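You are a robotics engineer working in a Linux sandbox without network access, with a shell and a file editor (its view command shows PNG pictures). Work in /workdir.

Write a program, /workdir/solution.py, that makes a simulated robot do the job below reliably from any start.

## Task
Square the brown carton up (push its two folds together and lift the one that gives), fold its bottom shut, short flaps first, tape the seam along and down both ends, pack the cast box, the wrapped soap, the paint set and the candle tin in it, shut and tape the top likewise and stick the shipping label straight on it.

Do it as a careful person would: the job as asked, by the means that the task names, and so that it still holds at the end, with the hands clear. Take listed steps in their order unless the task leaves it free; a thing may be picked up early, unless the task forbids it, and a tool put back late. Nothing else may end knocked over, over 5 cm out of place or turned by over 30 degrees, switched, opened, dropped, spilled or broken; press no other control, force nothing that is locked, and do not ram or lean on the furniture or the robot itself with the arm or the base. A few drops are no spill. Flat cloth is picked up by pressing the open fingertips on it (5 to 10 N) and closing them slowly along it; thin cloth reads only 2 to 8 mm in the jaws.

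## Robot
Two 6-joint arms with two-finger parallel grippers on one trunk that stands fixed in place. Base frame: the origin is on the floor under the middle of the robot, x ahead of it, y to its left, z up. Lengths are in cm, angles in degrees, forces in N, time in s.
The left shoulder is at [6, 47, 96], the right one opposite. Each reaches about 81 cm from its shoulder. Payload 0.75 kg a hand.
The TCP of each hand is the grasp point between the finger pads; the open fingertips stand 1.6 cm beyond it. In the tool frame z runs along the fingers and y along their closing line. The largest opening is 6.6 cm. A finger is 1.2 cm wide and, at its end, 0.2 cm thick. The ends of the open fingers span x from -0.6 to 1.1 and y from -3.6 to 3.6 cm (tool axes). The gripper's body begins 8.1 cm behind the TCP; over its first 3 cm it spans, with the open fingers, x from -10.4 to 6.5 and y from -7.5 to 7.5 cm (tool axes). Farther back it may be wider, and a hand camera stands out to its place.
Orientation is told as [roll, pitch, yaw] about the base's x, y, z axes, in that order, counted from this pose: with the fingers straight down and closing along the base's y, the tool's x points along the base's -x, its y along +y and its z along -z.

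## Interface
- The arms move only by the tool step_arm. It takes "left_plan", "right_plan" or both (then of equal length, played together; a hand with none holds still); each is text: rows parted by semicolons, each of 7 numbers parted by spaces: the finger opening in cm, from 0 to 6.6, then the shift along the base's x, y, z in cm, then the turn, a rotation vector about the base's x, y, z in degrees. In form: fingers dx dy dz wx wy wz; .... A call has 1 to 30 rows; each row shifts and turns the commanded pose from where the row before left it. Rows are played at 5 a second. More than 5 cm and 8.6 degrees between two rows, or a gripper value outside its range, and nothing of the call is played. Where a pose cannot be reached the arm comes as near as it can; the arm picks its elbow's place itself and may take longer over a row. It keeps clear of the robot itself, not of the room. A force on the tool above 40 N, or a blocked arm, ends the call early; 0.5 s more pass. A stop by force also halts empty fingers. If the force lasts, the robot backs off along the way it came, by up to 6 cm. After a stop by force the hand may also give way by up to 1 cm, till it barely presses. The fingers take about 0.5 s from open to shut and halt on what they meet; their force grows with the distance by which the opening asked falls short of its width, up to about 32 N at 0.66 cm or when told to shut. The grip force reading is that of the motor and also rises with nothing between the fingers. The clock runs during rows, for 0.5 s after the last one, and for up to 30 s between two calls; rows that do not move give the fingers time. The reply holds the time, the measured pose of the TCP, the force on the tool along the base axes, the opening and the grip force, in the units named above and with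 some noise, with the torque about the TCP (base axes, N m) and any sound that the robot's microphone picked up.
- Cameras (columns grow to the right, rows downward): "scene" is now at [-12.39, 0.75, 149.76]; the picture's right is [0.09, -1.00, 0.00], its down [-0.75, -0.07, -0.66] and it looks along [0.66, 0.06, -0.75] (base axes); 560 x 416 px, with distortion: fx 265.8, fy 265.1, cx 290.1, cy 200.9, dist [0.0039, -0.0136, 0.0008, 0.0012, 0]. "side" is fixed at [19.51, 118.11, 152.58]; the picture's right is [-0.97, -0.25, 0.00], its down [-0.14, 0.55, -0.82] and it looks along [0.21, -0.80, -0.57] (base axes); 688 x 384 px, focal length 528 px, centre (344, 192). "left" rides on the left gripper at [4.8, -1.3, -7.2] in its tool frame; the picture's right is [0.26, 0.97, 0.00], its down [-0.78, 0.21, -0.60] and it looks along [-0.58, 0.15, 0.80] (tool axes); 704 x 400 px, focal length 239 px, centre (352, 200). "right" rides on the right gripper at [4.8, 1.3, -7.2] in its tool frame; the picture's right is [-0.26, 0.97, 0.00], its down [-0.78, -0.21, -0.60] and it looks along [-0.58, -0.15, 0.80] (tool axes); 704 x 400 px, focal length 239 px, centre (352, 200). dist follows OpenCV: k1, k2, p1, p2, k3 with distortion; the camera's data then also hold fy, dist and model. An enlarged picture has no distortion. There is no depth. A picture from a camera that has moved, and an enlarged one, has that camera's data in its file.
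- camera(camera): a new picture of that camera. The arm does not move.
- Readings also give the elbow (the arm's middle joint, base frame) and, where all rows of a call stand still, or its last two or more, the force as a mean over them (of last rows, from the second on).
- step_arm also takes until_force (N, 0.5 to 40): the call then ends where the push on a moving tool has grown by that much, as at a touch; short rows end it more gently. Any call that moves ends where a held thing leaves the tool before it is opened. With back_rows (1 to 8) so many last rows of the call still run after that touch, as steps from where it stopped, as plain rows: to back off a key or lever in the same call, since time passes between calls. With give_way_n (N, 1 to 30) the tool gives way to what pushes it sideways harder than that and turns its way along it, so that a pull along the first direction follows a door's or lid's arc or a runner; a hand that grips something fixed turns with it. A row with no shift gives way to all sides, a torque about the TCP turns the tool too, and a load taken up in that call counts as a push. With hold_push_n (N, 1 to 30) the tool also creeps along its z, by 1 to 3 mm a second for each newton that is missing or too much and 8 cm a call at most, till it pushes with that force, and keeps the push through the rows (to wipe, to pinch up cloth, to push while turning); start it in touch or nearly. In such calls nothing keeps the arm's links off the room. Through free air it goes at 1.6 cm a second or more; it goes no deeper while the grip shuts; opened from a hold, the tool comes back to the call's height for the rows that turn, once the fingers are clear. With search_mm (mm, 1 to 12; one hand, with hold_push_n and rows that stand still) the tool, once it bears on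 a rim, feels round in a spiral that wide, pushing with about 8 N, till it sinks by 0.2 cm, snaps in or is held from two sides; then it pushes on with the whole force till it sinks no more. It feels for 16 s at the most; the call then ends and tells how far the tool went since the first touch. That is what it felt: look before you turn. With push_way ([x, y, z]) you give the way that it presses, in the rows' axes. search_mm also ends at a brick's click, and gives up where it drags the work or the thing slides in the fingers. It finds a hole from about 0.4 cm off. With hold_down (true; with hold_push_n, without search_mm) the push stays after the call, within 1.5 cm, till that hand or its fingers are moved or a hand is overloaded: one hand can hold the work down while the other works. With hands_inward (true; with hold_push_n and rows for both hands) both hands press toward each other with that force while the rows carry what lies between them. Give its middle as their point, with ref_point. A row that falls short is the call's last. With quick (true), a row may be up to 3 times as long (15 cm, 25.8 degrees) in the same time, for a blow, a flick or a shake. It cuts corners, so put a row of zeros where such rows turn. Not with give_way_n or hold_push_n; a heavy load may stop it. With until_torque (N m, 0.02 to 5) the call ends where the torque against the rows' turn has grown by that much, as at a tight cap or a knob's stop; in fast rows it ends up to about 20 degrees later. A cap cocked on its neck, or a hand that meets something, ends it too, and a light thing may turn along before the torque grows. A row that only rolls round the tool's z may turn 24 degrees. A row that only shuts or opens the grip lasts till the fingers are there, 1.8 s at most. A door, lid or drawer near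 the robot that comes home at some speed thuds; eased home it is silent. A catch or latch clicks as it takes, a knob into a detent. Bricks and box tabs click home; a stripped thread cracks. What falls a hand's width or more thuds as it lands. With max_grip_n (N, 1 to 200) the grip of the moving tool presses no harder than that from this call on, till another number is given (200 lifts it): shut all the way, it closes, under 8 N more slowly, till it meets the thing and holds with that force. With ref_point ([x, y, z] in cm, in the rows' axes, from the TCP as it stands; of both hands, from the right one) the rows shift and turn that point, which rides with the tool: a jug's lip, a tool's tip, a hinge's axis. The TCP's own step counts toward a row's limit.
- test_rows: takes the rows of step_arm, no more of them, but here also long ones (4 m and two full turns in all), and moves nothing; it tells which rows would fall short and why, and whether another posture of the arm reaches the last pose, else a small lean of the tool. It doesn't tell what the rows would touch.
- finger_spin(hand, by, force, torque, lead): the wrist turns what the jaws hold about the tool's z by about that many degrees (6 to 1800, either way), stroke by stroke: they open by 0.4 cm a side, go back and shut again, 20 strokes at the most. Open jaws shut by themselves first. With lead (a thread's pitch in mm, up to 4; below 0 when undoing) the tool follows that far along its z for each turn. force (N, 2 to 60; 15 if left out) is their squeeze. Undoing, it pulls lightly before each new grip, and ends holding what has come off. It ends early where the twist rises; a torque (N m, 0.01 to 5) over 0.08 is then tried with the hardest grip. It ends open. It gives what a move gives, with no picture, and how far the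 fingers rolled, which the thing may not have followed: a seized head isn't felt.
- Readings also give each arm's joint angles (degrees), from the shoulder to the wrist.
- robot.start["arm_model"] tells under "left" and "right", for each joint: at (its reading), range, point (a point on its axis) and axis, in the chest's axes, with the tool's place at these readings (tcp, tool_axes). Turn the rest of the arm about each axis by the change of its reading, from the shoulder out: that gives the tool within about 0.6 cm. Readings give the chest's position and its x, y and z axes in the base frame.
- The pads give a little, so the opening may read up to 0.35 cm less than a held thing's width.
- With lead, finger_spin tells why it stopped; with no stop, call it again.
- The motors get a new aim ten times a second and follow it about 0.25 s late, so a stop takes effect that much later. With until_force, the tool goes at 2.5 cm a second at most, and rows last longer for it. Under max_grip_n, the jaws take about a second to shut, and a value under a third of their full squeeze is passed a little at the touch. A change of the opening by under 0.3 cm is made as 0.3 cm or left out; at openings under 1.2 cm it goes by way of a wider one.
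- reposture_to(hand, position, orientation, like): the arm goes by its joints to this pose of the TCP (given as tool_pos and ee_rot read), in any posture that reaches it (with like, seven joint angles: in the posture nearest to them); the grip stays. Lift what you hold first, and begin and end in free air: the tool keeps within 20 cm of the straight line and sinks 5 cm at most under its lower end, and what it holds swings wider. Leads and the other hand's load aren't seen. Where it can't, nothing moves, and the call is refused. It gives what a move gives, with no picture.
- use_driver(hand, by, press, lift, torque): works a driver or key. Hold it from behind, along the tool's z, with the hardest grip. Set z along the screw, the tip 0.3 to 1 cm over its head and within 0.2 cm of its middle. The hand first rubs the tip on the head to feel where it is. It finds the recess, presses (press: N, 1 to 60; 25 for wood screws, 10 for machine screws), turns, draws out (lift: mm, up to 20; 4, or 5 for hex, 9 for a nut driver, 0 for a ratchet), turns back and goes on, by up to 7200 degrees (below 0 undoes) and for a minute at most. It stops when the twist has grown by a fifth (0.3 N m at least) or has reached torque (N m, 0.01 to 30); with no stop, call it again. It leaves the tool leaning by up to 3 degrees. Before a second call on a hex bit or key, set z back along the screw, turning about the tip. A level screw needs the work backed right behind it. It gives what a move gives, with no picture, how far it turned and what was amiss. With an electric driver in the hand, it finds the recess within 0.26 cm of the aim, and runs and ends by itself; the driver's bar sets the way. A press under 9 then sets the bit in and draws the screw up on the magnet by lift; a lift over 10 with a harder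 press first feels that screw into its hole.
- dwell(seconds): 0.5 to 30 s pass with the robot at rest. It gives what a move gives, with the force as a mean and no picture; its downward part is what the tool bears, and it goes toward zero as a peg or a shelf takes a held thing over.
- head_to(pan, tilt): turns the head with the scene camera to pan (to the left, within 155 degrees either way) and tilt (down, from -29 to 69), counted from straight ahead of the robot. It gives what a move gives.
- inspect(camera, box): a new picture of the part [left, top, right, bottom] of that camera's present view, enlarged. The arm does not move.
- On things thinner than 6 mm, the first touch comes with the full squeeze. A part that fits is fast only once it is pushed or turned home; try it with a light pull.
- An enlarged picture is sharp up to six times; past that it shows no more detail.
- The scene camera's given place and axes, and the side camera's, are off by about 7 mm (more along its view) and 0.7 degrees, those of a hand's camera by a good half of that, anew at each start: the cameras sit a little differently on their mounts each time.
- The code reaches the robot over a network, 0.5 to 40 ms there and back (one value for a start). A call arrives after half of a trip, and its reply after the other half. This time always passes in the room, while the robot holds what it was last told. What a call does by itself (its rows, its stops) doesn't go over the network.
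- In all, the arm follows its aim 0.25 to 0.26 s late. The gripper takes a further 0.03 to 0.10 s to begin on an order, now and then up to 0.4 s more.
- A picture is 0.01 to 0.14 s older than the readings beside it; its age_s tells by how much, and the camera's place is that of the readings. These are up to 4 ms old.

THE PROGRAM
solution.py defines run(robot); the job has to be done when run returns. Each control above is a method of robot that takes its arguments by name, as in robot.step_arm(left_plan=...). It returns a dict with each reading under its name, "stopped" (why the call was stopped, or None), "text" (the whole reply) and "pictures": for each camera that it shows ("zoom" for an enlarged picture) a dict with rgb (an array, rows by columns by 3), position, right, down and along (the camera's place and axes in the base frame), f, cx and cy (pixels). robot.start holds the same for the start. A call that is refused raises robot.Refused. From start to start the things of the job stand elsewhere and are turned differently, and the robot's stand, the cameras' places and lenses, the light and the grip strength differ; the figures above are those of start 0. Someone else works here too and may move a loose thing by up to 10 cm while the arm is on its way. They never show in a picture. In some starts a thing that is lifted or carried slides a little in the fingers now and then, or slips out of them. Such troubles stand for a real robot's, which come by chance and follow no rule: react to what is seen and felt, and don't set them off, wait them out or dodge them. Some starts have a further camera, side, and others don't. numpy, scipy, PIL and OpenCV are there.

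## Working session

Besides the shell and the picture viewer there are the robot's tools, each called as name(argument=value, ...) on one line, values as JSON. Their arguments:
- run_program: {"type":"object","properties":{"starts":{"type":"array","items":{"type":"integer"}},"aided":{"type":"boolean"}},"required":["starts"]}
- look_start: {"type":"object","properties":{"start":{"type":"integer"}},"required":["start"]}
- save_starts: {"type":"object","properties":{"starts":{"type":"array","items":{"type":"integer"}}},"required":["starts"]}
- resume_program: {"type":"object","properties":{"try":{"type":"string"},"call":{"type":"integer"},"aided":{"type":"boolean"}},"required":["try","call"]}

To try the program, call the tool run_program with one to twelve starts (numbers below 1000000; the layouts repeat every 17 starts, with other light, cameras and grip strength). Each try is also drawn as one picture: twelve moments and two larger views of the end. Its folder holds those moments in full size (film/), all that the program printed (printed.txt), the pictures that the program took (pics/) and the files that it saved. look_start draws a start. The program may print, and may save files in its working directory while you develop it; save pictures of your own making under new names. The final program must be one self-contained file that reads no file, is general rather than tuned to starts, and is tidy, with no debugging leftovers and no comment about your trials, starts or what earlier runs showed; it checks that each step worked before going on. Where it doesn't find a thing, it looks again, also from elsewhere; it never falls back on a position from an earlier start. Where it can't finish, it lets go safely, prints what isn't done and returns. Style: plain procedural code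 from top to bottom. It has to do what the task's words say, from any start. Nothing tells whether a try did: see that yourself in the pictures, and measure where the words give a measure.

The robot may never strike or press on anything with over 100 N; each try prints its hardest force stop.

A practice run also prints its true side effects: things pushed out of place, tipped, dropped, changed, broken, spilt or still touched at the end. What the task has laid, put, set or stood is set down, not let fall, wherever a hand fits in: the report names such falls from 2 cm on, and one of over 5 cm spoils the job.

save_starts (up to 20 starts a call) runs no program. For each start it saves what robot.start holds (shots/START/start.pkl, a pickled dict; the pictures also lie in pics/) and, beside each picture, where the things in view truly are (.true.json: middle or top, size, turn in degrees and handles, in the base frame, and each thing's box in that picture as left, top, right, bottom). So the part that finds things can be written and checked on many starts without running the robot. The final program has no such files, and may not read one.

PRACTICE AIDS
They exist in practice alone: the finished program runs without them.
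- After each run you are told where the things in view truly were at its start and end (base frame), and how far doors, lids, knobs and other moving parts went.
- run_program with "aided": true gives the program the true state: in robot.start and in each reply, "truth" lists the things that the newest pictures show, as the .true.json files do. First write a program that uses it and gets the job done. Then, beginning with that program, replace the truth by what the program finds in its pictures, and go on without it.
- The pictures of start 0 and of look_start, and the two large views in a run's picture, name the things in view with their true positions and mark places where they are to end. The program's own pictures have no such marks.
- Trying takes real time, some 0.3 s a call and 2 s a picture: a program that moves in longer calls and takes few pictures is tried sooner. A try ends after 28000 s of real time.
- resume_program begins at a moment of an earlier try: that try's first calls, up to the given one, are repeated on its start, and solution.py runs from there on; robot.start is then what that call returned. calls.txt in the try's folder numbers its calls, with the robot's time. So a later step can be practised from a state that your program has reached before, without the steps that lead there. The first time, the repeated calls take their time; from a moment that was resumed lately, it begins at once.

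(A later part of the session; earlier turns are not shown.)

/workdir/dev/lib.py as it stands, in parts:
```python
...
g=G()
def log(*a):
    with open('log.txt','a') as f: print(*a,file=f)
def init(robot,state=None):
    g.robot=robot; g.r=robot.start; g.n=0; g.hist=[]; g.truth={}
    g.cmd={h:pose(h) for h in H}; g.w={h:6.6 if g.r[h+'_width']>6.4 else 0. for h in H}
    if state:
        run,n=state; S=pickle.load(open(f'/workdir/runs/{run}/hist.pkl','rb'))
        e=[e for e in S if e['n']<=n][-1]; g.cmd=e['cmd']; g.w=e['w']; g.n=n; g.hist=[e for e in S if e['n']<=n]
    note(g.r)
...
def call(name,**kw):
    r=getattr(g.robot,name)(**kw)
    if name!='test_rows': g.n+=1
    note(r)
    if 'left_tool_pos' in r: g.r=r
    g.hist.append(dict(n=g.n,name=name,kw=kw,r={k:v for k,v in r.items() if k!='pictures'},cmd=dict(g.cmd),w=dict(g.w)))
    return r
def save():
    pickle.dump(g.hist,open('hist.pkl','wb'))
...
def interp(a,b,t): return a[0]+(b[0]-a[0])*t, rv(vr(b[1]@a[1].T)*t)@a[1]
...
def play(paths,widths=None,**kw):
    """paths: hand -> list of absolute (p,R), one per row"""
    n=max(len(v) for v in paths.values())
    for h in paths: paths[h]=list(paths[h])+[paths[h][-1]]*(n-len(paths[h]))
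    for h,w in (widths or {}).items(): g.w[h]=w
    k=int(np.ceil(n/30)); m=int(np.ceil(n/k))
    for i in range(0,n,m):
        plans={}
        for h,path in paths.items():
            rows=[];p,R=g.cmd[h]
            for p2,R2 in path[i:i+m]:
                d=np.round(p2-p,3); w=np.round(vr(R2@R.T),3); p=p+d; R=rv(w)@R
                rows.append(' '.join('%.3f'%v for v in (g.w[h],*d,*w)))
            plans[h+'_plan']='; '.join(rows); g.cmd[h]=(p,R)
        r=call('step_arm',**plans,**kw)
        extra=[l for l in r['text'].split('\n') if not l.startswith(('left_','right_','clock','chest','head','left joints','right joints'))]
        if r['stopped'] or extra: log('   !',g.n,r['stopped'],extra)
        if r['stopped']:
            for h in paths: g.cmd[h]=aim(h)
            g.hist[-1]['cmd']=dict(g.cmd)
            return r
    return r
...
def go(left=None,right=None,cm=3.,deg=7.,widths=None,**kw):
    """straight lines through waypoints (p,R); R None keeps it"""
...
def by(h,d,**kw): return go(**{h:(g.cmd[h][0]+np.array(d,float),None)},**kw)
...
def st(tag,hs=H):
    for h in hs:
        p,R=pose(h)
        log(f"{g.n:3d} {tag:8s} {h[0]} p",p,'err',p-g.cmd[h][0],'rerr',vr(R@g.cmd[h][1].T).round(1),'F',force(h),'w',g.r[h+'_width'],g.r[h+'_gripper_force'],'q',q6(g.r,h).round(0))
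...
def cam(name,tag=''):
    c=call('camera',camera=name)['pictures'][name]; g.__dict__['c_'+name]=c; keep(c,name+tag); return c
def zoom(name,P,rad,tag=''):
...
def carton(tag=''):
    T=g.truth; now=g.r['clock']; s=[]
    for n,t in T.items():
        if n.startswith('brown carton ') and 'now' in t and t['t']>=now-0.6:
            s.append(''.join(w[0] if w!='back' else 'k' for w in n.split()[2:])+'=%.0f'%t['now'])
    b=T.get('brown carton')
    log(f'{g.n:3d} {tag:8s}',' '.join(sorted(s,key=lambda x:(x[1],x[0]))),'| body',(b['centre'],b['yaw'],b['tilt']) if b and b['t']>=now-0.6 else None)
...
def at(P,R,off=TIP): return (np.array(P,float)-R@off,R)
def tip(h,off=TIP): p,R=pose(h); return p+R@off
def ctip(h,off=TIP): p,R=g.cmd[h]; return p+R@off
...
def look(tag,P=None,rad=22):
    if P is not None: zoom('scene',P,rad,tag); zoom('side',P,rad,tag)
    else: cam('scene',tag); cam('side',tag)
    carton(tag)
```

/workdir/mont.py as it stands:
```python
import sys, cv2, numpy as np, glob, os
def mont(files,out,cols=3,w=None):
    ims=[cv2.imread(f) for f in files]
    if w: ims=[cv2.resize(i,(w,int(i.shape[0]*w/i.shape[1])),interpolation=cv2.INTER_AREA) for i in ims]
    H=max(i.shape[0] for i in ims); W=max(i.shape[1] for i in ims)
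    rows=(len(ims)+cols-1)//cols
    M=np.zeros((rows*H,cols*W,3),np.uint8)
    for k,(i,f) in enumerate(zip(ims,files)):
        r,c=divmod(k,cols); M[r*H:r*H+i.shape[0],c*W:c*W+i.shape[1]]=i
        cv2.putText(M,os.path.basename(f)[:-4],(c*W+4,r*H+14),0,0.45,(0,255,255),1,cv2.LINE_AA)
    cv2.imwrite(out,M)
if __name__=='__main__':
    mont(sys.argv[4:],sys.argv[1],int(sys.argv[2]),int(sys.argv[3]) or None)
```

run_program(starts=[5], aided=true)

```text
start 5: the program ran to its end; ended at 23 s after 31 calls; force stops 0; side effects: order carton right is still touched; order carton back is still touched; order carton left is still touched; picture: runs/006_start5/film.png
truly, at the start (base frame, cm): cast box middle [25.5, 17.5, 75.5], turned -88.0 degrees; brown carton inside top [31.3, -2.5, 81.8], turned -90.0 degrees; wrapped soap middle [36.0, 25.9, 75.3], turned 129.0 degrees; paint set middle [24.5, -37.0, 75.6], turned -88.0 degrees; candle tin middle [30.4, 36.7, 75.8], turned 179.0 degrees; shipping label middle [47.5, 23.0, 81.5], turned -90.0 degrees; label feeder middle [50.1, 23.0, 77.7], turned -90.0 degrees; brown carton left wall middle [35.5, 1.0, 74.8], turned to 2.0 degrees (shut 90.0, open 0.0); brown carton back wall middle [35.5, -17.5, 75.1], turned to 178.0 degrees (shut 90.0, open 0.0); brown carton front bottom flap middle [26.9, -2.5, 74.2], turned to 0.0 degrees (shut 90.0, open 0.0); brown carton left bottom flap middle [27.3, 1.0, 74.8], turned to 0.0 degrees (shut 90.0, open 0.0); brown carton back bottom flap middle [26.9, -17.5, 75.1], turned to 0.0 degrees (shut 90.0, open 0.0); brown carton front top flap middle [44.1, -2.5, 74.2], turned to 0.0 degrees (shut 90.0, open 0.0); brown carton left top flap middle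 [43.7, 1.0, 74.8], turned to 0.0 degrees (shut 90.0, open 0.0); brown carton back top flap middle [44.1, -17.5, 75.1], turned to 0.0 degrees (shut 90.0, open 0.0); brown carton right wall middle [35.5, -21.0, 74.4], turned to 2.0 degrees (shut 90.0, open 0.0)
truly, at the end (base frame, cm): cast box middle [25.5, 17.5, 75.5], turned -88.0 degrees; brown carton inside top [31.2, -2.9, 81.8], turned -90.0 degrees; wrapped soap middle [36.0, 25.9, 75.3], turned 129.0 degrees; paint set middle [24.5, -37.0, 75.6], turned -88.0 degrees; candle tin middle [30.4, 36.7, 75.8], turned 179.0 degrees; shipping label middle [47.5, 23.0, 81.5], turned -90.0 degrees; brown carton left wall middle [35.4, 0.6, 74.8], turned to 2.0 degrees (shut 90.0, open 0.0); brown carton right wall middle [35.4, -21.4, 74.4], turned to 2.0 degrees (shut 90.0, open 0.0); brown carton left top flap middle [43.7, 0.6, 74.8], turned to 0.0 degrees (shut 90.0, open 0.0); brown carton right top flap middle [43.6, -21.4, 74.4], turned to -0.0 degrees (shut 90.0, open 0.0); brown carton left bottom flap middle [27.2, 0.7, 74.8], turned to 0.0 degrees (shut 90.0, open 0.0); brown carton right bottom flap middle [27.1, -21.4, 74.4], turned to -0.0 degrees (shut 90.0, open 0.0); brown carton back wall middle [35.4, -17.9, 75.1], turned to 178.0 degrees (shut 90.0, open 0.0); brown carton front top flap middle [44.1, -2.9, 74.2], turned to 0.0 degrees (shut 90.0, open 0.0); brown carton back top flap middle [44.0, -17.9, 75.1], turned to 0.0 degrees (shut 90.0, open 0.0); brown carton front bottom flap middle [26.8, -2.9, 74.2], turned to 0.0 degrees (shut 90.0, open 0.0)
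truly, parts that move: brown carton left wall turns from 90 (shut) to 0 (open) degrees: 2 at the start, 2 to 2 on the way, 2 at the end; brown carton back wall turns from 90 (shut) to 0 (open) degrees: 178 at the start, 178 to 178 on the way, 178 at the end; brown carton front bottom flap turns from 90 (shut) to 0 (open) degrees: 0 at the start, 0 to 0 on the way, 0 at the end; brown carton left bottom flap turns from 90 (shut) to 0 (open) degrees: 0 at the start, 0 to 0 on the way, 0 at the end; brown carton back bottom flap turns from 90 (shut) to 0 (open) degrees: 0 at the start, 0 to 0 on the way, 0 at the end; brown carton front top flap turns from 90 (shut) to 0 (open) degrees: 0 at the start, 0 to 0 on the way, 0 at the end; brown carton left top flap turns from 90 (shut) to 0 (open) degrees: 0 at the start, 0 to 0 on the way, 0 at the end; brown carton back top flap turns from 90 (shut) to 0 (open) degrees: 0 at the start, 0 to 0 on the way, 0 at the end
```

```bash
cd /workdir; cat > show <<'E'
#!/bin/bash
# show [cols] [width]: log + montage of the newest run
cd /workdir; R=$(ls -d runs/* | sort -V | tail -1); echo $R; cat $R/log.txt 2>/dev/null; grep -A30 Traceback $R/printed.txt
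F=$(ls $R/my/*${3}*.png 2>/dev/null); [ -n "$F" ] && python3 mont.py v/a.png ${1:-4} ${2:-480} $F; tail -1 $R/calls.txt; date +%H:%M
E
chmod +x show; ./show 2 700
```

```text
runs/006_start5
  1 a        l p [35.23 11.69 85.74] err [-0.27  0.4   0.33] rerr [-0.1  1.1  0. ] F [-5.4  4.1  0.8] w 6.61 0.0 q [ 38.  20. 114.  58.  36. -97.]
  1 a        r p [ 35.15 -31.83  86.16] err [-0.35  0.08  0.82] rerr [0.4 1.3 0.9] F [-4.1  0.4  1. ] w 6.61 0.0 q [   3.   10.  132.   57.   55. -130.]
  2 a        l p [35.42 11.28 79.12] err [-0.08 -0.01  0.71] rerr [-0.9  0.8 -0.5] F [ 1.2 -0.3  3.1] w 6.61 0.0 q [  38.   30.  114.   73.   32. -116.]
  2 a        r p [ 35.5  -31.95  79.47] err [ 0.   -0.04  1.13] rerr [0.7 0.8 1.2] F [0.7 0.8 0.9] w 6.61 0.1 q [   2.   24.  132.   67.   49. -145.]
  3 dn       l p [35.33 11.33 78.48] err [-0.17  0.04  0.57] rerr [-0.8  1.1 -0.4] F [-0.2  0.5  2.4] w 6.61 0.0 q [  38.   31.  114.   74.   32. -117.]
      tip [35.3  10.52 77.08]
  4 dn       l p [35.26 11.36 77.91] err [-0.24  0.07  0.5 ] rerr [-0.7  1.1 -0.5] F [-1.7  0.9  2.3] w 6.61 0.1 q [  38.   32.  114.   75.   32. -118.]
      tip [35.23 10.55 76.51]
  5 dn       l p [35.24 11.37 77.41] err [-0.26  0.08  0.5 ] rerr [-0.8  1.1 -0.6] F [0.1 1.  2.5] w 6.61 0.1 q [  38.   33.  114.   77.   31. -120.]
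      tip [35.21 10.56 76.01]
  6 dn       l p [35.19 11.44 76.91] err [-0.31  0.15  0.5 ] rerr [-0.7  1.2 -0.6] F [-1.   1.3  3.3] w 6.61 0.0 q [  38.   33.  114.   78.   31. -121.]
      tip [35.15 10.63 75.51]
  7 dn       l p [35.14 11.45 76.48] err [-0.36  0.16  0.57] rerr [-0.6  1.3 -0.4] F [-1.5  2.7  2.9] w 6.61 0.0 q [  38.   34.  114.   79.   31. -122.]
      tip [35.1  10.65 75.07]
  8 dn       l p [35.09 11.49 75.95] err [-0.41  0.2   0.54] rerr [-0.6  1.3 -0.5] F [-2.6  2.1  2.7] w 6.61 0.1 q [  38.   35.  114.   80.   31. -124.]
      tip [35.05 10.69 74.54]
  9 dn       l p [35.16 11.43 75.89] err [-0.34  0.14  0.98] rerr [-0.9  1.2 -0.4] F [-7.9 11.3 16.1] w 6.61 0.2 q [  38.   35.  114.   81.   31. -124.]
      tip [35.13 10.62 74.49]
 10 dn       l p [35.23 11.35 75.89] err [-0.27  0.06  1.48] rerr [-1.3  1.  -0.4] F [-10.4  16.5  25.9] w 6.61 0.4 q [  38.   35.  114.   82.   31. -125.]
      tip [35.2  10.53 74.49]
 12 dn       r p [ 35.43 -31.99  78.88] err [-0.07 -0.08  1.04] rerr [0.7 1.1 0.7] F [-1.1 -0.2  1.6] w 6.61 0.1 q [   2.   25.  132.   68.   48. -146.]
      tip [ 35.39 -31.07  77.55]
 13 dn       r p [ 35.28 -32.01  78.27] err [-0.22 -0.1   0.93] rerr [0.7 1.3 0.9] F [-1.5 -1.3  2.7] w 6.61 0.0 q [   2.   26.  132.   68.   48. -147.]
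      tip [ 35.23 -31.09  76.94]
 14 dn       r p [ 35.24 -32.    77.89] err [-0.26 -0.09  1.05] rerr [0.7 1.2 0.9] F [-1.8 -0.5  3. ] w 6.61 0.1 q [   2.   26.  132.   69.   48. -148.]
      tip [ 35.2  -31.08  76.56]
 15 dn       r p [ 35.21 -31.99  77.31] err [-0.29 -0.08  0.97] rerr [0.8 1.4 0.7] F [-1.7 -0.8  2.7] w 6.61 0.0 q [   2.   28.  132.   70.   47. -150.]
      tip [ 35.17 -31.06  75.98]
 16 dn       r p [ 35.15 -31.97  76.87] err [-0.35 -0.06  1.03] rerr [0.8 1.4 0.7] F [-3.3 -1.2  3.6] w 6.61 0.0 q [   2.   28.  132.   71.   47. -150.]
      tip [ 35.11 -31.04  75.54]
 17 dn       r p [ 35.01 -31.94  76.38] err [-0.49 -0.03  1.04] rerr [0.8 1.6 0.7] F [-4.2 -0.7  2.6] w 6.61 0.2 q [   2.   30.  132.   72.   47. -152.]
      tip [ 34.96 -31.01  75.05]
 18 dn       r p [ 35.06 -31.93  76.04] err [-0.44 -0.02  1.2 ] rerr [0.8 1.3 0.8] F [-6.8 -3.1  7.7] w 6.55 0.0 q [   2.   30.  132.   72.   47. -153.]
      tip [ 35.02 -31.    74.71]
 19 dn       r p [ 35.12 -31.99  75.94] err [-0.38 -0.08  1.6 ] rerr [1.1 0.2 1.6] F [-16.1 -10.9  26.7] w 6.41 0.2 q [   2.   30.  132.   73.   47. -155.]
      tip [ 35.09 -31.06  74.62]
 22 touch    fbf=0 lbf=0 rbf=-0 ftf=0 ltf=0 rtf=-0 kw=178 lw=2 rw=2 | body ([35.5, -2.5, 74.2], -90.0, 0)
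 23 in       l p [35.33 11.25 75.86] err [-0.17  0.46  0.75] rerr [-1.   1.3 -0.2] F [-5.4  8.1  6.6] w 6.61 0.1 q [  38.   35.  114.   80.   31. -124.]
 23 in       r p [ 35.18 -31.88  75.99] err [-0.32 -0.47  0.95] rerr [1.  1.2 0.8] F [ -8.1 -11.8  17. ] w 6.47 0.1 q [   2.   30.  131.   72.   47. -153.]
 23          fbf=0 lbf=0 rbf=-0 ftf=0 ltf=0 rtf=-0 kw=178 lw=2 rw=2 | body None
 24 in       l p [35.46 10.9  75.89] err [-0.04  0.61  0.78] rerr [-0.8  1.2 -0. ] F [-6.4 14.3 16.5] w 6.61 0.0 q [  38.   36.  113.   80.   31. -123.]
 24 in       r p [ 35.42 -31.53  76.01] err [-0.08 -0.62  0.97] rerr [ 0.8  1.2 -0. ] F [-3.5 -4.6  3.2] w 6.55 0.0 q [   3.   30.  131.   74.   46. -152.]
 24          fbf=0 lbf=0 rbf=-0 ftf=0 ltf=0 rtf=-0 kw=178 lw=2 rw=2 | body None
 25 in       l p [35.61 10.5  75.88] err [0.11 0.71 0.77] rerr [-0.9  1.1  0. ] F [-5.6 13.6 15.6] w 6.61 0.0 q [  39.   36.  112.   80.   30. -122.]
 25 in       r p [ 35.49 -30.95  76.  ] err [-0.01 -0.54  0.96] rerr [ 0.7  1.2 -0.1] F [ -5.8 -10.   12. ] w 6.58 0.1 q [   4.   30.  131.   74.   46. -152.]
 25          fbf=0 lbf=0 rbf=-0 ftf=0 ltf=0 rtf=-0 kw=178 lw=2 rw=2 | body None
 26 in       l p [35.7  10.08 75.9 ] err [0.2  0.79 0.79] rerr [-0.9  1.   0.2] F [-5.4 15.  15.8] w 6.61 0.0 q [  39.   36.  111.   80.   30. -121.]
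 26 in       r p [ 35.47 -30.38  76.01] err [-0.03 -0.47  0.97] rerr [ 0.7  1.1 -0.1] F [ -5.1 -11.3  16.4] w 6.58 0.0 q [   5.   30.  131.   75.   45. -152.]
 26          fbf=0 lbf=0 rbf=-0 ftf=0 ltf=0 rtf=-0 kw=178 lw=2 rw=2 | body None
 27 in       l p [35.71  9.55 75.88] err [0.21 0.76 0.77] rerr [-0.8  1.   0.3] F [-4.  14.  12.9] w 6.61 0.1 q [  40.   36.  110.   79.   30. -120.]
 27 in       r p [ 35.43 -29.93  76.01] err [-0.07 -0.52  0.97] rerr [ 0.7  1.1 -0.1] F [-3.7 -9.3  9.8] w 6.58 0.0 q [   6.   30.  131.   76.   45. -152.]
 27          fbf=0 lbf=0 rbf=-0 ftf=0 ltf=0 rtf=-0 kw=178 lw=2 rw=2 | body None
 28 in       l p [35.62  9.08 75.87] err [0.12 0.79 0.76] rerr [-0.7  1.   0.2] F [-6.5 14.7 13.6] w 6.58 0.1 q [  40.   37.  110.   78.   30. -119.]
 28 in       r p [ 35.49 -29.69  75.97] err [-0.01 -0.78  0.93] rerr [0.6 0.9 0. ] F [ -9.5 -16.   15.3] w 6.5 0.1 q [   7.   30.  131.   76.   45. -152.]
 28          fbf=0 lbf=0 rbf=-0 ftf=0 ktf=0 ltf=0 rtf=-0 kw=178 lw=2 rw=2 | body None
 29 in       l p [35.7   9.   75.84] err [0.2  1.21 0.73] rerr [-0.4  0.9 -0.1] F [-9.7 23.8 19.1] w 6.61 0.4 q [  40.   37.  109.   77.   30. -118.]
 29 in       r p [ 35.54 -29.67  75.95] err [ 0.04 -1.26  0.91] rerr [0.4 0.5 0.2] F [-11.5 -26.6  23.9] w 6.44 0.0 q [   7.   30.  131.   76.   45. -152.]
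 29          fbf=0 lbf=0 rbf=-0 ftf=0 ktf=0 ltf=0 rtf=-0 kw=178 lw=2 rw=2 | body None
 31 in       fbf=0 lbf=0 rbf=-0 ftf=0 ktf=0 ltf=0 rtf=-0 kw=178 lw=2 rw=2 | body ([35.4, -2.9, 74.2], -90.0, 0)
31 23.0 s inspect
09:37
```

View /workdir/v/a.png

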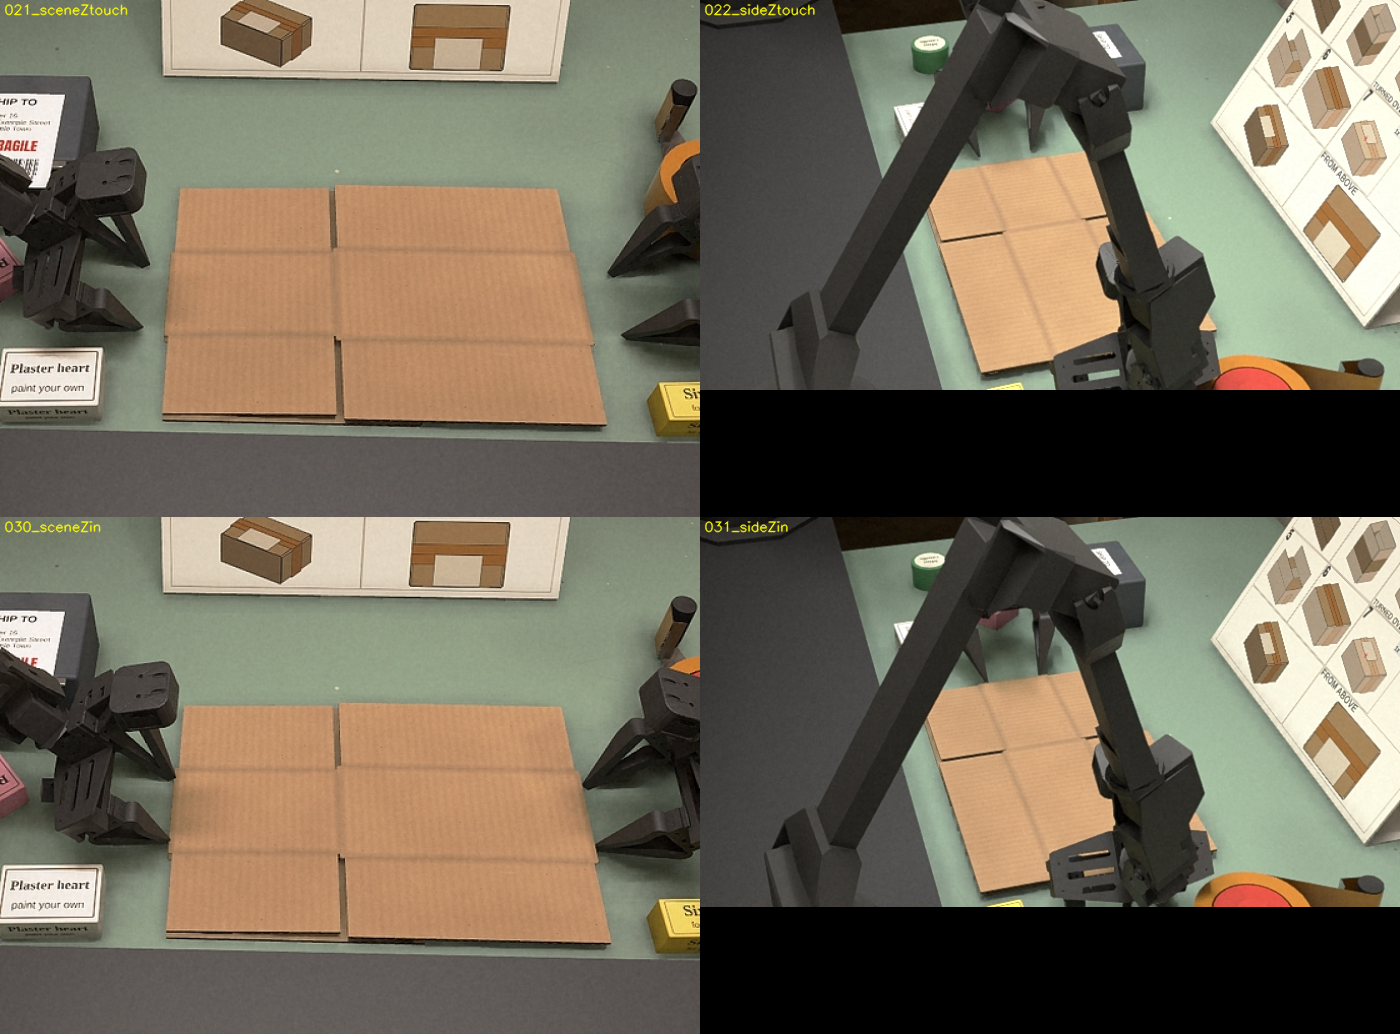

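```bash
cd /workdir; cat > solution.py <<'E'
import sys; sys.path.insert(0,'/workdir/dev')
from lib import *
def run(robot):
    init(robot,('006_start5',31))
    try: main()
    finally: save()
def main():
    C=[35.5,-8,81]
    cam('scene'); cam('side') if 0 else None
    by('left',[0,0.3,0.5])
    RR=g.cmd['right'][1]
    B=np.array([35.5,-13.8,74.3])
    def arc(t,r): return at(B+r*np.array([0,-np.cos(np.radians(t)),np.sin(np.radians(t))]),RR)
    log(ctip('right'))
    for t in [2,5,10,15,20,30,45,60,75,90]:
        go(right=arc(t,np.interp(t,[0,20,60],[14.2,14.0,12.5])),cm=0.7); st('arc%d'%t); carton()
        if t in(20,60,90): look('a%d'%t,C); cam('scene')
    for t in [75,60,45]:
        go(right=arc(t,13),cm=0.7); st('arc%d'%t,['right']); carton()
    by('right',[0,-5,0]); carton()
    call('dwell',seconds=10); carton()
    look('rel',C)
E
```

```text
(no output)
```

resume_program(try="006_start5", call=31, aided=true)

```text
start 5: the program ran to its end; ended at 54 s after 29 calls; force stops 2, the hardest at 42 N; side effects: order carton left is still touched; picture: runs/007_start5/film.png
truly, at the start (base frame, cm): cast box middle [25.5, 17.5, 75.5], turned -88.0 degrees; brown carton inside top [31.3, -2.5, 81.8], turned -90.0 degrees; wrapped soap middle [36.0, 25.9, 75.3], turned 129.0 degrees; paint set middle [24.5, -37.0, 75.6], turned -88.0 degrees; candle tin middle [30.4, 36.7, 75.8], turned 179.0 degrees; shipping label middle [47.5, 23.0, 81.5], turned -90.0 degrees; label feeder middle [50.1, 23.0, 77.7], turned -90.0 degrees; brown carton left wall middle [35.5, 1.0, 74.8], turned to 2.0 degrees (shut 90.0, open 0.0); brown carton back wall middle [35.5, -17.5, 75.1], turned to 178.0 degrees (shut 90.0, open 0.0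); brown carton front bottom flap middle [26.9, -2.5, 74.2], turned to 0.0 degrees (shut 90.0, open 0.0); brown carton left bottom flap middle [27.3, 1.0, 74.8], turned to 0.0 degrees (shut 90.0, open 0.0); brown carton back bottom flap middle [26.9, -17.5, 75.1], turned to 0.0 degrees (shut 90.0, open 0.0); brown carton front top flap middle [44.1, -2.5, 74.2], turned to 0.0 degrees (shut 90.0, open 0.0); brown carton left top flap middle [43.7, 1.0, 74.8], turned to 0.0 degrees (shut 90.0, open 0.0); brown carton back top flap middle [44.1, -17.5, 75.1], turned to 0.0 degrees (shut 90.0, open 0.0); brown carton right wall middle [35.5, -21.0, 74.4], turned to 2.0 degrees (shut 90.0, open 0.0)
truly, at the end (base frame, cm): brown carton middle [35.5, -2.8, 74.2], turned -92.0 degrees; cast box middle [25.5, 17.5, 75.5], turned -88.0 degrees; brown carton inside top [31.3, -2.6, 81.8], turned -92.0 degrees; wrapped soap middle [36.0, 25.9, 75.3], turned 129.0 degrees; paint set middle [24.5, -37.0, 75.6], turned -88.0 degrees; candle tin middle [30.4, 36.7, 75.8], turned 179.0 degrees; shipping label middle [47.5, 23.0, 81.5], turned -90.0 degrees; brown carton left wall middle [35.6, 2.0, 78.5], turned to 31.6 degrees (shut 90.0, open 0.0); brown carton left top flap middle [43.9, 1.7, 78.5], turned to 0.0 degrees (shut 90.0, open 0.0); brown carton right wall middle [35.0, -20.2, 78.1], turned to 31.6 degrees (shut 90.0, open 0.0); brown carton left bottom flap middle [27.4, 2.2, 78.5], turned to 0.0 degrees (shut 90.0, open 0.0); brown carton right top flap middle [43.2, -20.5, 78.1], turned to -0.0 degrees (shut 90.0, open 0.0); brown carton back wall middle [35.1, -15.5, 82.4], turned to 148.4 degrees (shut 90.0, open 0.0); brown carton right bottom flap middle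 [26.8, -20.0, 78.1], turned to -0.0 degrees (shut 90.0, open 0.0); brown carton front top flap middle [44.1, -3.0, 74.2], turned to 0.1 degrees (shut 90.0, open 0.0); brown carton front bottom flap middle [26.9, -2.5, 74.2], turned to 0.3 degrees (shut 90.0, open 0.0)
truly, parts that move: brown carton left wall turns from 90 (shut) to 0 (open) degrees: 2 at the start, 2 to 88.4 on the way, 31.6 at the end; brown carton back wall turns from 90 (shut) to 0 (open) degrees: 178 at the start, 91.6 to 178 on the way, 148.4 at the end; brown carton front bottom flap turns from 90 (shut) to 0 (open) degrees: 0 at the start, 0 to 0.3 on the way, 0.3 at the end; brown carton left bottom flap turns from 90 (shut) to 0 (open) degrees: 0 at the start, 0 to 0 on the way, 0 at the end; brown carton back bottom flap turns from 90 (shut) to 0 (open) degrees: 0 at the start, 0 to 0 on the way, 0 at the end; brown carton front top flap turns from 90 (shut) to 0 (open) degrees: 0 at the start, 0 to 0.2 on the way, 0.1 at the end; brown carton left top flap turns from 90 (shut) to 0 (open) degrees: 0 at the start, 0 to 0 on the way, 0 at the end; brown carton back top flap turns from 90 (shut) to 0 (open) degrees: 0 at the start, 0 to 0 on the way, 0 at the end
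```

```bash
cd /workdir; ./show 4 480 Z
```

```text
runs/007_start5
[ 35.5 -27.5  73.7]
 34 arc2     l p [35.66  8.96 75.85] err [0.16 0.87 0.23] rerr [-0.3  0.9 -0.2] F [-3.6 15.  13. ] w 6.61 0.0 q [  41.   37.  109.   77.   30. -117.]
 34 arc2     r p [ 35.32 -29.65  76.01] err [-0.18 -0.77 -0.13] rerr [-0.1  1.3  0.6] F [  2.7 -11.9  -3.7] w 6.61 0.0 q [   7.   30.  131.   75.   45. -150.]
 34          fbf=0 lbf=0 rbf=-0 ftf=0 ktf=0 ltf=0 rtf=-0 kw=178 lw=2 rw=2 | body None
 35 arc5     l p [35.66  8.96 75.85] err [0.16 0.87 0.23] rerr [-0.2  1.  -0.3] F [-1.4 14.2  9.6] w 6.61 0.1 q [  41.   37.  109.   77.   30. -117.]
 35 arc5     r p [ 35.33 -29.63  76.6 ] err [-0.17 -0.83 -0.27] rerr [-0.5  1.4  0.8] F [  2.  -11.   -4.8] w 6.61 0.1 q [   7.   29.  131.   73.   45. -148.]
 35          fbf=0 lbf=0 rbf=-0 ftf=0 ktf=0 ltf=0 rtf=-0 kw=178 lw=2 rw=2 | body None
 36 arc10    l p [35.66  8.97 75.85] err [0.16 0.88 0.23] rerr [-0.2  1.  -0.2] F [-3.  15.1 10.2] w 6.61 0.0 q [  40.   37.  109.   76.   30. -117.]
 36 arc10    r p [ 35.6  -29.59  77.81] err [ 0.1  -1.   -0.28] rerr [-0.7  1.   0.7] F [  2.5 -14.5  -5.4] w 6.58 0.2 q [   8.   26.  131.   71.   45. -145.]
 36          fbf=0 lbf=0 rbf=-0 ftf=0 ktf=0 ltf=0 rtf=-0 kw=178 lw=2 rw=2 | body None
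 37 arc15    l p [35.67  8.98 75.85] err [0.17 0.89 0.23] rerr [-0.2  1.  -0.2] F [-3.  14.7 11.7] w 6.61 0.1 q [  40.   37.  109.   76.   30. -117.]
 37 arc15    r p [ 35.76 -29.51  78.88] err [ 0.26 -1.23 -0.4 ] rerr [-0.8  0.6  0.8] F [  3.6 -17.8  -3.8] w 6.58 0.1 q [   8.   24.  131.   70.   45. -143.]
 37          fbf=0 lbf=0 rbf=-0 ftf=0 ktf=0 ltf=0 rtf=-0 kw=177 lw=3 rw=3 | body None
 38 arc20    l p [35.68  8.99 75.85] err [0.18 0.9  0.23] rerr [-0.2  1.  -0.2] F [-2.5 15.4 12. ] w 6.61 0.1 q [  40.   37.  109.   76.   30. -117.]
 38 arc20    r p [ 35.77 -28.99  80.17] err [ 0.27 -1.13 -0.26] rerr [-0.6  0.8  0.6] F [  1.9 -16.1  -1.4] w 6.58 0.0 q [   9.   22.  131.   68.   46. -140.]
 38          fbf=0 lbf=0 rbf=-0 ftf=0 ktf=0 ltf=0 rtf=-0 kw=162 lw=19 rw=19 | body None
 41 a20      fbf=0 kbf=0 lbf=0 rbf=-0 ftf=0 ktf=0 ltf=0 rtf=-0 kw=161 lw=19 rw=19 | body ([35.4, -3.0, 74.2], -90.0, 0)
 43 arc30    l p [35.7   9.02 75.85] err [0.2  0.93 0.23] rerr [-0.2  1.  -0.2] F [-3.9 16.9 13. ] w 6.61 0.1 q [  40.   37.  109.   76.   30. -117.]
 43 arc30    r p [ 35.73 -28.11  82.38] err [ 0.23 -1.6  -0.07] rerr [-0.7  0.7  0.3] F [ -1.8 -22.6   5. ] w 6.58 0.0 q [  10.   18.  131.   66.   46. -134.]
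 43          fbf=0 kbf=0 lbf=0 rbf=-0 ftf=0 ktf=0 ltf=0 kw=152 lw=28 | body None
 44 arc45    l p [35.75  9.13 75.85] err [0.25 1.04 0.23] rerr [-0.1  1.  -0.1] F [-4.8 20.5 16.3] w 6.61 0.3 q [  40.   37.  109.   76.   30. -117.]
 44 arc45    r p [ 36.35 -25.68  85.88] err [ 0.85 -1.74  1.  ] rerr [ 0.1 -0.1 -0.7] F [ -2.9 -27.7  19.6] w 6.58 0.1 q [  14.   13.  129.   64.   47. -125.]
 44          fbf=0 kbf=0 lbf=0 rbf=-0 ftf=0 ktf=0 ltf=0 kw=135 lw=45 | body None
   ! 45 stopped in row 3 (right hand): the force on the tool passed its limit at 42 N (the readings are from after the stop); the commanded pose is now the measured one ['stops so far: 1, the hardest at 42 N', 'stopped in row 3 (right hand): the force on the tool passed its limit at 42 N (the readings are from after the stop); the commanded pose is now the measured one']
 45 arc60    l p [35.78  9.12 75.89] err [0.28 1.03 0.28] rerr [-0.3  1.  -0.2] F [-0.5  3.9  6. ] w 6.61 0.1 q [  40.   37.  109.   76.   30. -117.]
 45 arc60    r p [ 36.67 -24.78  87.01] err [0. 0. 0.] rerr [0. 0. 0.] F [ 3.1 -1.4  1.6] w 6.61 0.0 q [  16.   12.  128.   65.   47. -123.]
 45          fbf=0 kbf=0 lbf=0 rbf=-0 ftf=0 ktf=0 ltf=0 kw=130 lw=50 | body None
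 47 a60      fbf=0 kbf=0 lbf=0 rbf=-0 ftf=0 ktf=0 ltf=0 rtf=-0 kw=130 lw=50 rw=50 | body ([35.5, -3.0, 74.2], -90.0, 0)
   ! 49 stopped in row 7 (right hand): the force on the tool passed its limit at 42 N (the readings are from after the stop); the commanded pose is now the measured one ['stops so far: 2, the hardest at 42 N', 'stopped in row 7 (right hand): the force on the tool passed its limit at 42 N (the readings are from after the stop); the commanded pose is now the measured one']
 49 arc75    l p [35.9   9.3  75.88] err [0.4  1.21 0.27] rerr [-0.2  0.9 -0.2] F [-0.9  2.9  2.5] w 6.61 0.0 q [  40.   37.  109.   76.   30. -118.]
 49 arc75    r p [ 36.89 -22.02  88.77] err [0. 0. 0.] rerr [0. 0. 0.] F [2.3 0.3 1.3] w 6.61 0.1 q [  20.   10.  126.   66.   45. -118.]
 49          lbf=0 rbf=-0 ftf=0 ktf=0 ltf=0 rtf=-0 kw=117 lw=63 rw=63 | body ([35.6, -2.9, 74.2], -90.0, 0)
   ! 50 None ['stops so far: 2, the hardest at 42 N']
 50 arc90    l p [36.42  9.73 75.9 ] err [0.92 1.64 0.29] rerr [-0.3  0.4 -0.2] F [-1.5 13.5  5.9] w 6.61 0.2 q [  39.   37.  109.   76.   30. -118.]
 50 arc90    r p [ 36.91 -15.71  90.5 ] err [ 1.41 -1.    2.36] rerr [ 2.1 -1.5 -3.1] F [ -6.3 -26.3  28. ] w 6.58 0.1 q [  30.   11.  120.   65.   40. -107.]
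 50          lbf=0 rbf=-0 ftf=0 ktf=0 ltf=0 rtf=-0 kw=92 lw=88 rw=88 | body ([35.7, -2.9, 74.2], -91.0, 0)
 52 a90      lbf=0 rbf=-0 ftf=0 ktf=0 ltf=0 rtf=-0 kw=92 lw=88 rw=88 | body ([35.7, -2.9, 74.2], -91.0, 0)
   ! 54 None ['stops so far: 2, the hardest at 42 N']
 54 arc75    r p [ 36.82 -17.77  90.19] err [1.32 0.3  1.99] rerr [ 2.7 -0.4 -3.5] F [ 8.4 -2.3 23.4] w 6.53 0.1 q [  27.   10.  122.   66.   42. -110.]
 54          lbf=0 rbf=-0 ftf=0 ktf=0 ltf=0 rtf=-0 kw=100 lw=81 rw=80 | body ([35.7, -2.9, 74.2], -91.0, 0)
   ! 55 None ['stops so far: 2, the hardest at 42 N']
 55 arc60    r p [ 36.86 -21.33  89.04] err [ 1.36 -0.12  2.14] rerr [ 2.3 -0.8 -3.4] F [  2.5 -13.   29.3] w 6.58 0.0 q [  21.   10.  126.   67.   44. -116.]
 55          lbf=0 rbf=-0 ftf=0 ktf=0 ltf=0 rtf=-0 kw=114 lw=66 rw=66 | body ([35.7, -2.8, 74.2], -90.0, 0)
   ! 56 None ['stops so far: 2, the hardest at 42 N']
 56 arc45    r p [ 36.88 -24.65  86.75] err [ 1.38 -0.75  1.92] rerr [ 1.2 -2.4 -2.5] F [  0.1 -21.   27.8] w 6.58 0.1 q [  16.   12.  129.   68.   45. -126.]
 56          lbf=0 rbf=-0 ftf=0 ktf=0 ltf=0 rtf=-0 kw=130 lw=50 rw=50 | body ([35.7, -2.7, 74.2], -90.0, 0)
   ! 57 None ['stops so far: 2, the hardest at 42 N']
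 57          fbf=0 lbf=0 rbf=-0 ftf=0 ltf=0 rtf=-0 kw=148 lw=32 rw=32 | body ([35.5, -2.7, 74.2], -92.0, 0)
 58          fbf=0 lbf=0 rbf=-0 ftf=0 ltf=0 rtf=-0 kw=148 lw=32 rw=32 | body ([35.5, -2.8, 74.2], -92.0, 0)
 60 rel      fbf=0 lbf=0 rbf=-0 ftf=0 ktf=0 ltf=0 rtf=-0 kw=148 lw=32 rw=32 | body ([35.5, -2.8, 74.2], -92.0, 0)
60 53.7 s inspect
09:40
```

View /workdir/v/a.png

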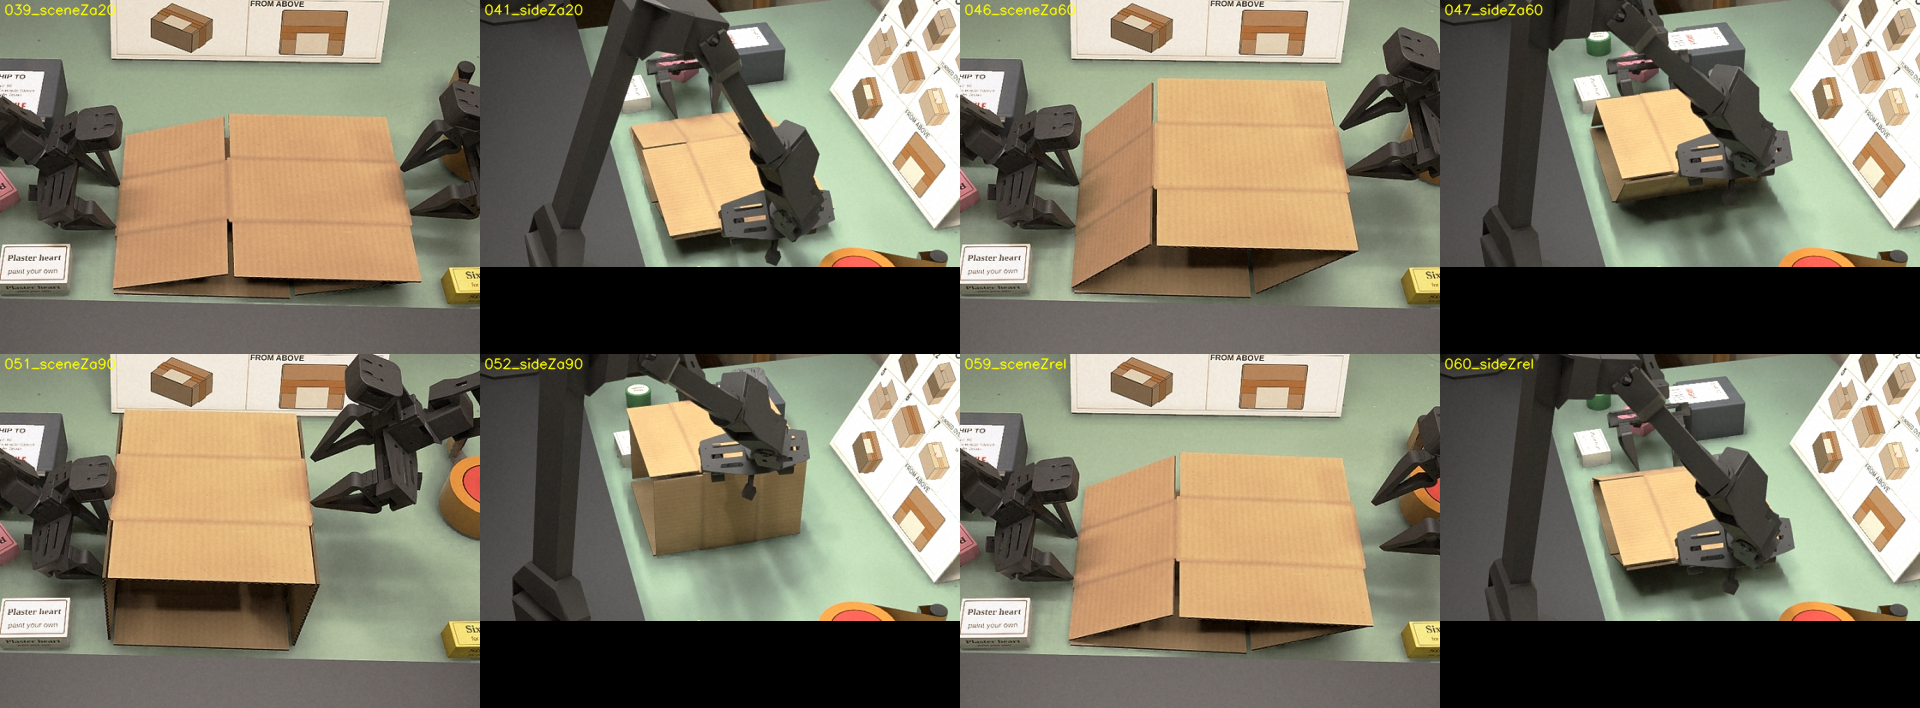

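```bash
cd /workdir; sed -i "s/'left joints','right joints'))/'left joints','right joints','stops so far','stopped in'))/" dev/lib.py; cat > solution.py <<'E'
import sys; sys.path.insert(0,'/workdir/dev')
from lib import *
def run(robot):
    init(robot,('007_start5',53))
    try: main()
    finally: save()
def main():
    C=[35.5,-3,81]
    RR=g.cmd['right'][1]
    B=np.array([35.7,-13.9,74.3])
    def arc(t,r): return at(B+r*np.array([0,-np.cos(np.radians(t)),np.sin(np.radians(t))]),RR)
    log(tip('right'),ctip('right'))
    go(right=arc(90,14.2)); st('r'); carton()
    go(left=[(g.cmd['left'][0]+[0,6,6],None),(g.cmd['left'][0]+[0,20,20],None)]); st('loff'); carton()
    cam('scene')
    for T in (90,110,130,150):
        if T>90:
            go(right=[arc(t,14) for t in range(int(t0),T+1,5)],cm=1); st('arc%d'%T,['right']); carton()
            zoom('scene',C,22); cam('scene')
        t0=T-70
        go(right=[(g.cmd['right'][0]+[0,0,0.6],None)]+[arc(t,15.5 if t>T-15 else 15) for t in range(T-5,t0-1,-5)],cm=1); st('back',['right']); carton()
        zoom('scene',C,22); cam('scene'); carton()
E
```

```text
(no output)
```

resume_program(try="007_start5", call=53, aided=true)

```text
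start 5: the program ran to its end; ended at 92 s after 27 calls; force stops 2, the hardest at 42 N; side effects: none; picture: runs/008_start5/film.png
truly, at the start (base frame, cm): cast box middle [25.5, 17.5, 75.5], turned -88.0 degrees; brown carton inside top [31.3, -2.5, 81.8], turned -90.0 degrees; wrapped soap middle [36.0, 25.9, 75.3], turned 129.0 degrees; paint set middle [24.5, -37.0, 75.6], turned -88.0 degrees; candle tin middle [30.4, 36.7, 75.8], turned 179.0 degrees; shipping label middle [47.5, 23.0, 81.5], turned -90.0 degrees; label feeder middle [50.1, 23.0, 77.7], turned -90.0 degrees; brown carton left wall middle [35.5, 1.0, 74.8], turned to 2.0 degrees (shut 90.0, open 0.0); brown carton back wall middle [35.5, -17.5, 75.1], turned to 178.0 degrees (shut 90.0, open 0.0); brown carton front bottom flap middle [26.9, -2.5, 74.2], turned to 0.0 degrees (shut 90.0, open 0.0); brown carton left bottom flap middle [27.3, 1.0, 74.8], turned to 0.0 degrees (shut 90.0, open 0.0); brown carton back bottom flap middle [26.9, -17.5, 75.1], turned to 0.0 degrees (shut 90.0, open 0.0); brown carton front top flap middle [44.1, -2.5, 74.2], turned to 0.0 degrees (shut 90.0, open 0.0); brown carton left top flap middle [43.7, 1.0, 74.8], turned to 0.0 degrees (shut 90.0, open 0.0); brown carton back top flap middle [44.1, -17.5, 75.1], turned to 0.0 degrees (shut 90.0, open 0.0); brown carton right wall middle [35.5, -21.0, 74.4], turned to 2.0 degrees (shut 90.0, open 0.0)
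truly, at the end (base frame, cm): brown carton middle [34.8, 2.4, 74.2], turned -92.0 degrees; cast box middle [25.4, 17.8, 75.5], turned -91.0 degrees; brown carton inside top [30.6, 2.5, 81.8], turned -92.0 degrees; wrapped soap middle [36.0, 25.9, 75.3], turned 129.0 degrees; paint set middle [24.5, -37.0, 75.6], turned -88.0 degrees; candle tin middle [30.4, 36.7, 75.8], turned 179.0 degrees; shipping label middle [47.5, 23.0, 81.5], turned -90.0 degrees; brown carton back wall middle [34.3, -11.3, 80.5], turned to 156.7 degrees (shut 90.0, open 0.0); brown carton back top flap middle [43.0, -11.6, 80.5], turned to 0.0 degrees (shut 90.0, open 0.0); brown carton back bottom flap middle [25.7, -11.1, 80.5], turned to 0.0 degrees (shut 90.0, open 0.0); brown carton right bottom flap middle [26.0, -15.3, 77.2], turned to -0.0 degrees (shut 90.0, open 0.0); label feeder middle [50.1, 23.0, 77.7], turned -90.0 degrees; brown carton front top flap middle [43.4, 2.1, 74.2], turned to 0.5 degrees (shut 90.0, open 0.0); brown carton left wall middle [34.9, 6.6, 77.5], turned to 23.3 degrees (shut 90.0, open 0.0); brown carton front bottom flap middle [26.2, 2.7, 74.2], turned to 0.8 degrees (shut 90.0, open 0.0); brown carton left top flap middle [43.2, 6.3, 77.5], turned to 0.0 degrees (shut 90.0, open 0.0)
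truly, parts that move: brown carton left wall turns from 90 (shut) to 0 (open) degrees: 2 at the start, 2 to 88.4 on the way, 23.3 at the end; brown carton back wall turns from 90 (shut) to 0 (open) degrees: 178 at the start, 88.8 to 178 on the way, 156.7 at the end; brown carton front bottom flap turns from 90 (shut) to 0 (open) degrees: 0 at the start, 0 to 2.4 on the way, 0.8 at the end; brown carton left bottom flap turns from 90 (shut) to 0 (open) degrees: 0 at the start, 0 to 0.6 on the way, 0.6 at the end; brown carton back bottom flap turns from 90 (shut) to 0 (open) degrees: 0 at the start, 0 to 0 on the way, 0 at the end; brown carton front top flap turns from 90 (shut) to 0 (open) degrees: 0 at the start, 0 to 0.5 on the way, 0.5 at the end; brown carton left top flap turns from 90 (shut) to 0 (open) degrees: 0 at the start, 0 to 0 on the way, 0 at the end; brown carton back top flap turns from 90 (shut) to 0 (open) degrees: 0 at the start, 0 to 0 on the way, 0 at the end
```

```bash
cd /workdir; ./show 4 400 Z
```

```text
runs/008_start5
[ 37.01 -14.74  89.18] [ 35.5 -13.8  86.8]
 54 r        l p [36.41  9.71 75.9 ] err [0.91 1.62 0.29] rerr [-0.4  0.4 -0.2] F [1.5 7.2 4.3] w 6.61 0.0 q [  39.   37.  110.   76.   30. -119.]
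 54 r        r p [ 36.85 -15.66  90.48] err [ 1.15 -0.85  0.64] rerr [ 0.5 -0.8 -2.4] F [  0.6 -11.6  10.1] w 6.53 0.1 q [  30.   12.  118.   61.   41. -103.]
 54          lbf=0 rbf=-0 ftf=0 ktf=0 ltf=0 rtf=-0 kw=92 lw=88 rw=88 | body ([35.7, -2.9, 74.2], -91.0, 0)
 55 loff     l p [35.82 28.95 95.36] err [ 0.32  0.86 -0.25] rerr [-0.4  2.  -0.4] F [-0.8 -0.4 -4.4] w 6.61 0.0 q [  10.   -2.  122.   44.   62. -102.]
 55 loff     r p [ 36.26 -14.89  90.58] err [ 0.56 -0.08  0.74] rerr [ 0.8 -0.3 -1.4] F [-0.9 -3.3  7.5] w 6.58 0.0 q [  32.   12.  118.   62.   41. -102.]
 55          fbf=2 kbf=0 rbf=-0 ftf=0 ktf=0 rtf=-0 kw=89 rw=91 | body ([35.7, -2.9, 74.4], -91.0, 2)
 57 back     r p [ 35.75 -28.82  81.24] err [0.05 0.08 0.47] rerr [ 0.4 -0.3  0.1] F [1.7 0.2 3.2] w 6.61 0.1 q [   9.   20.  132.   70.   46. -140.]
 57          kbf=0 rbf=-0 ktf=0 rtf=-0 kw=142 lw=38 rw=38 | body ([35.1, 1.1, 74.2], -96.0, 0)
 59          kbf=0 rbf=-0 ktf=0 rtf=-0 kw=142 lw=38 rw=38 | body ([35.1, 1.1, 74.2], -96.0, 0)
 61 arc110   r p [ 35.38 -10.38  88.55] err [-0.32 -0.36 -0.25] rerr [-0.3  0.3  0.1] F [-4.4 -3.9  1.2] w 6.61 0.1 q [ 38.  18. 113.  62.  38. -99.]
 61          kbf=0 rbf=-0 ftf=0 ktf=0 ltf=0 rtf=-0 kw=142 lw=38 rw=38 | body ([35.1, 1.1, 74.2], -96.0, 0)
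 64 back     r p [ 35.89 -26.12  85.77] err [0.19 0.18 0.49] rerr [ 0.1 -0.5  0. ] F [2.  0.8 2.1] w 6.61 0.0 q [  14.   12.  130.   64.   47. -127.]
 64          kbf=0 rbf=-0 ktf=0 rtf=-0 kw=142 lw=38 rw=38 | body ([35.1, 1.1, 74.2], -96.0, 0)
 66          kbf=0 rbf=-0 ktf=0 rtf=-0 kw=142 lw=38 rw=38 | body ([35.1, 1.1, 74.2], -96.0, 0)
 68 arc130   r p [35.48 -6.21 86.17] err [-0.22 -0.4  -0.19] rerr [-0.4  0.3  0.1] F [-3.5 -5.7  1.7] w 6.61 0.1 q [ 43.  24. 107.  64.  34. -98.]
 68          kbf=0 rbf=-0 ftf=0 ktf=0 ltf=0 rtf=-0 kw=142 lw=38 rw=38 | body ([35.1, 1.1, 74.2], -96.0, 0)
 71 back     r p [ 35.59 -22.22  88.1 ] err [-0.11  0.09 -0.53] rerr [-0.4  0.8 -0.1] F [ 5.2  2.8 -1.9] w 6.61 0.1 q [  21.   10.  126.   62.   46. -115.]
 71          kbf=0 rbf=-0 ftf=0 ktf=0 rtf=-0 kw=142 rw=38 | body ([35.1, 1.1, 74.2], -96.0, 0)
 73          kbf=0 rbf=-0 ftf=0 ktf=0 rtf=-0 kw=142 rw=38 | body ([35.1, 1.1, 74.2], -96.0, 0)
 75 arc150   r p [35.54 -3.09 82.48] err [-0.16 -0.41 -0.16] rerr [-0.4  0.4 -0.2] F [-3.1 -4.9  2.5] w 6.61 0.0 q [  46.   32.  102.   68.   31. -100.]
 75          fbf=1 kbf=0 lbf=1 ftf=0 ktf=0 ltf=0 kw=156 lw=24 rw=24 | body ([34.8, 2.4, 74.2], -92.0, 0)
 78 back     r p [ 35.76 -17.32  89.66] err [ 0.06  0.09 -0.75] rerr [-0.6  1.1 -0.2] F [ 5.2  4.1 -2.3] w 6.61 0.0 q [  28.   11.  120.   60.   44. -104.]
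 78          kbf=0 rbf=-0 ftf=0 ktf=0 rtf=-0 kw=157 lw=23 rw=23 | body ([34.8, 2.4, 74.2], -92.0, 0)
 80          kbf=0 rbf=-0 ftf=0 ktf=0 rtf=-0 kw=157 lw=23 rw=23 | body ([34.8, 2.4, 74.2], -92.0, 0)
80 92.5 s camera
09:43
```

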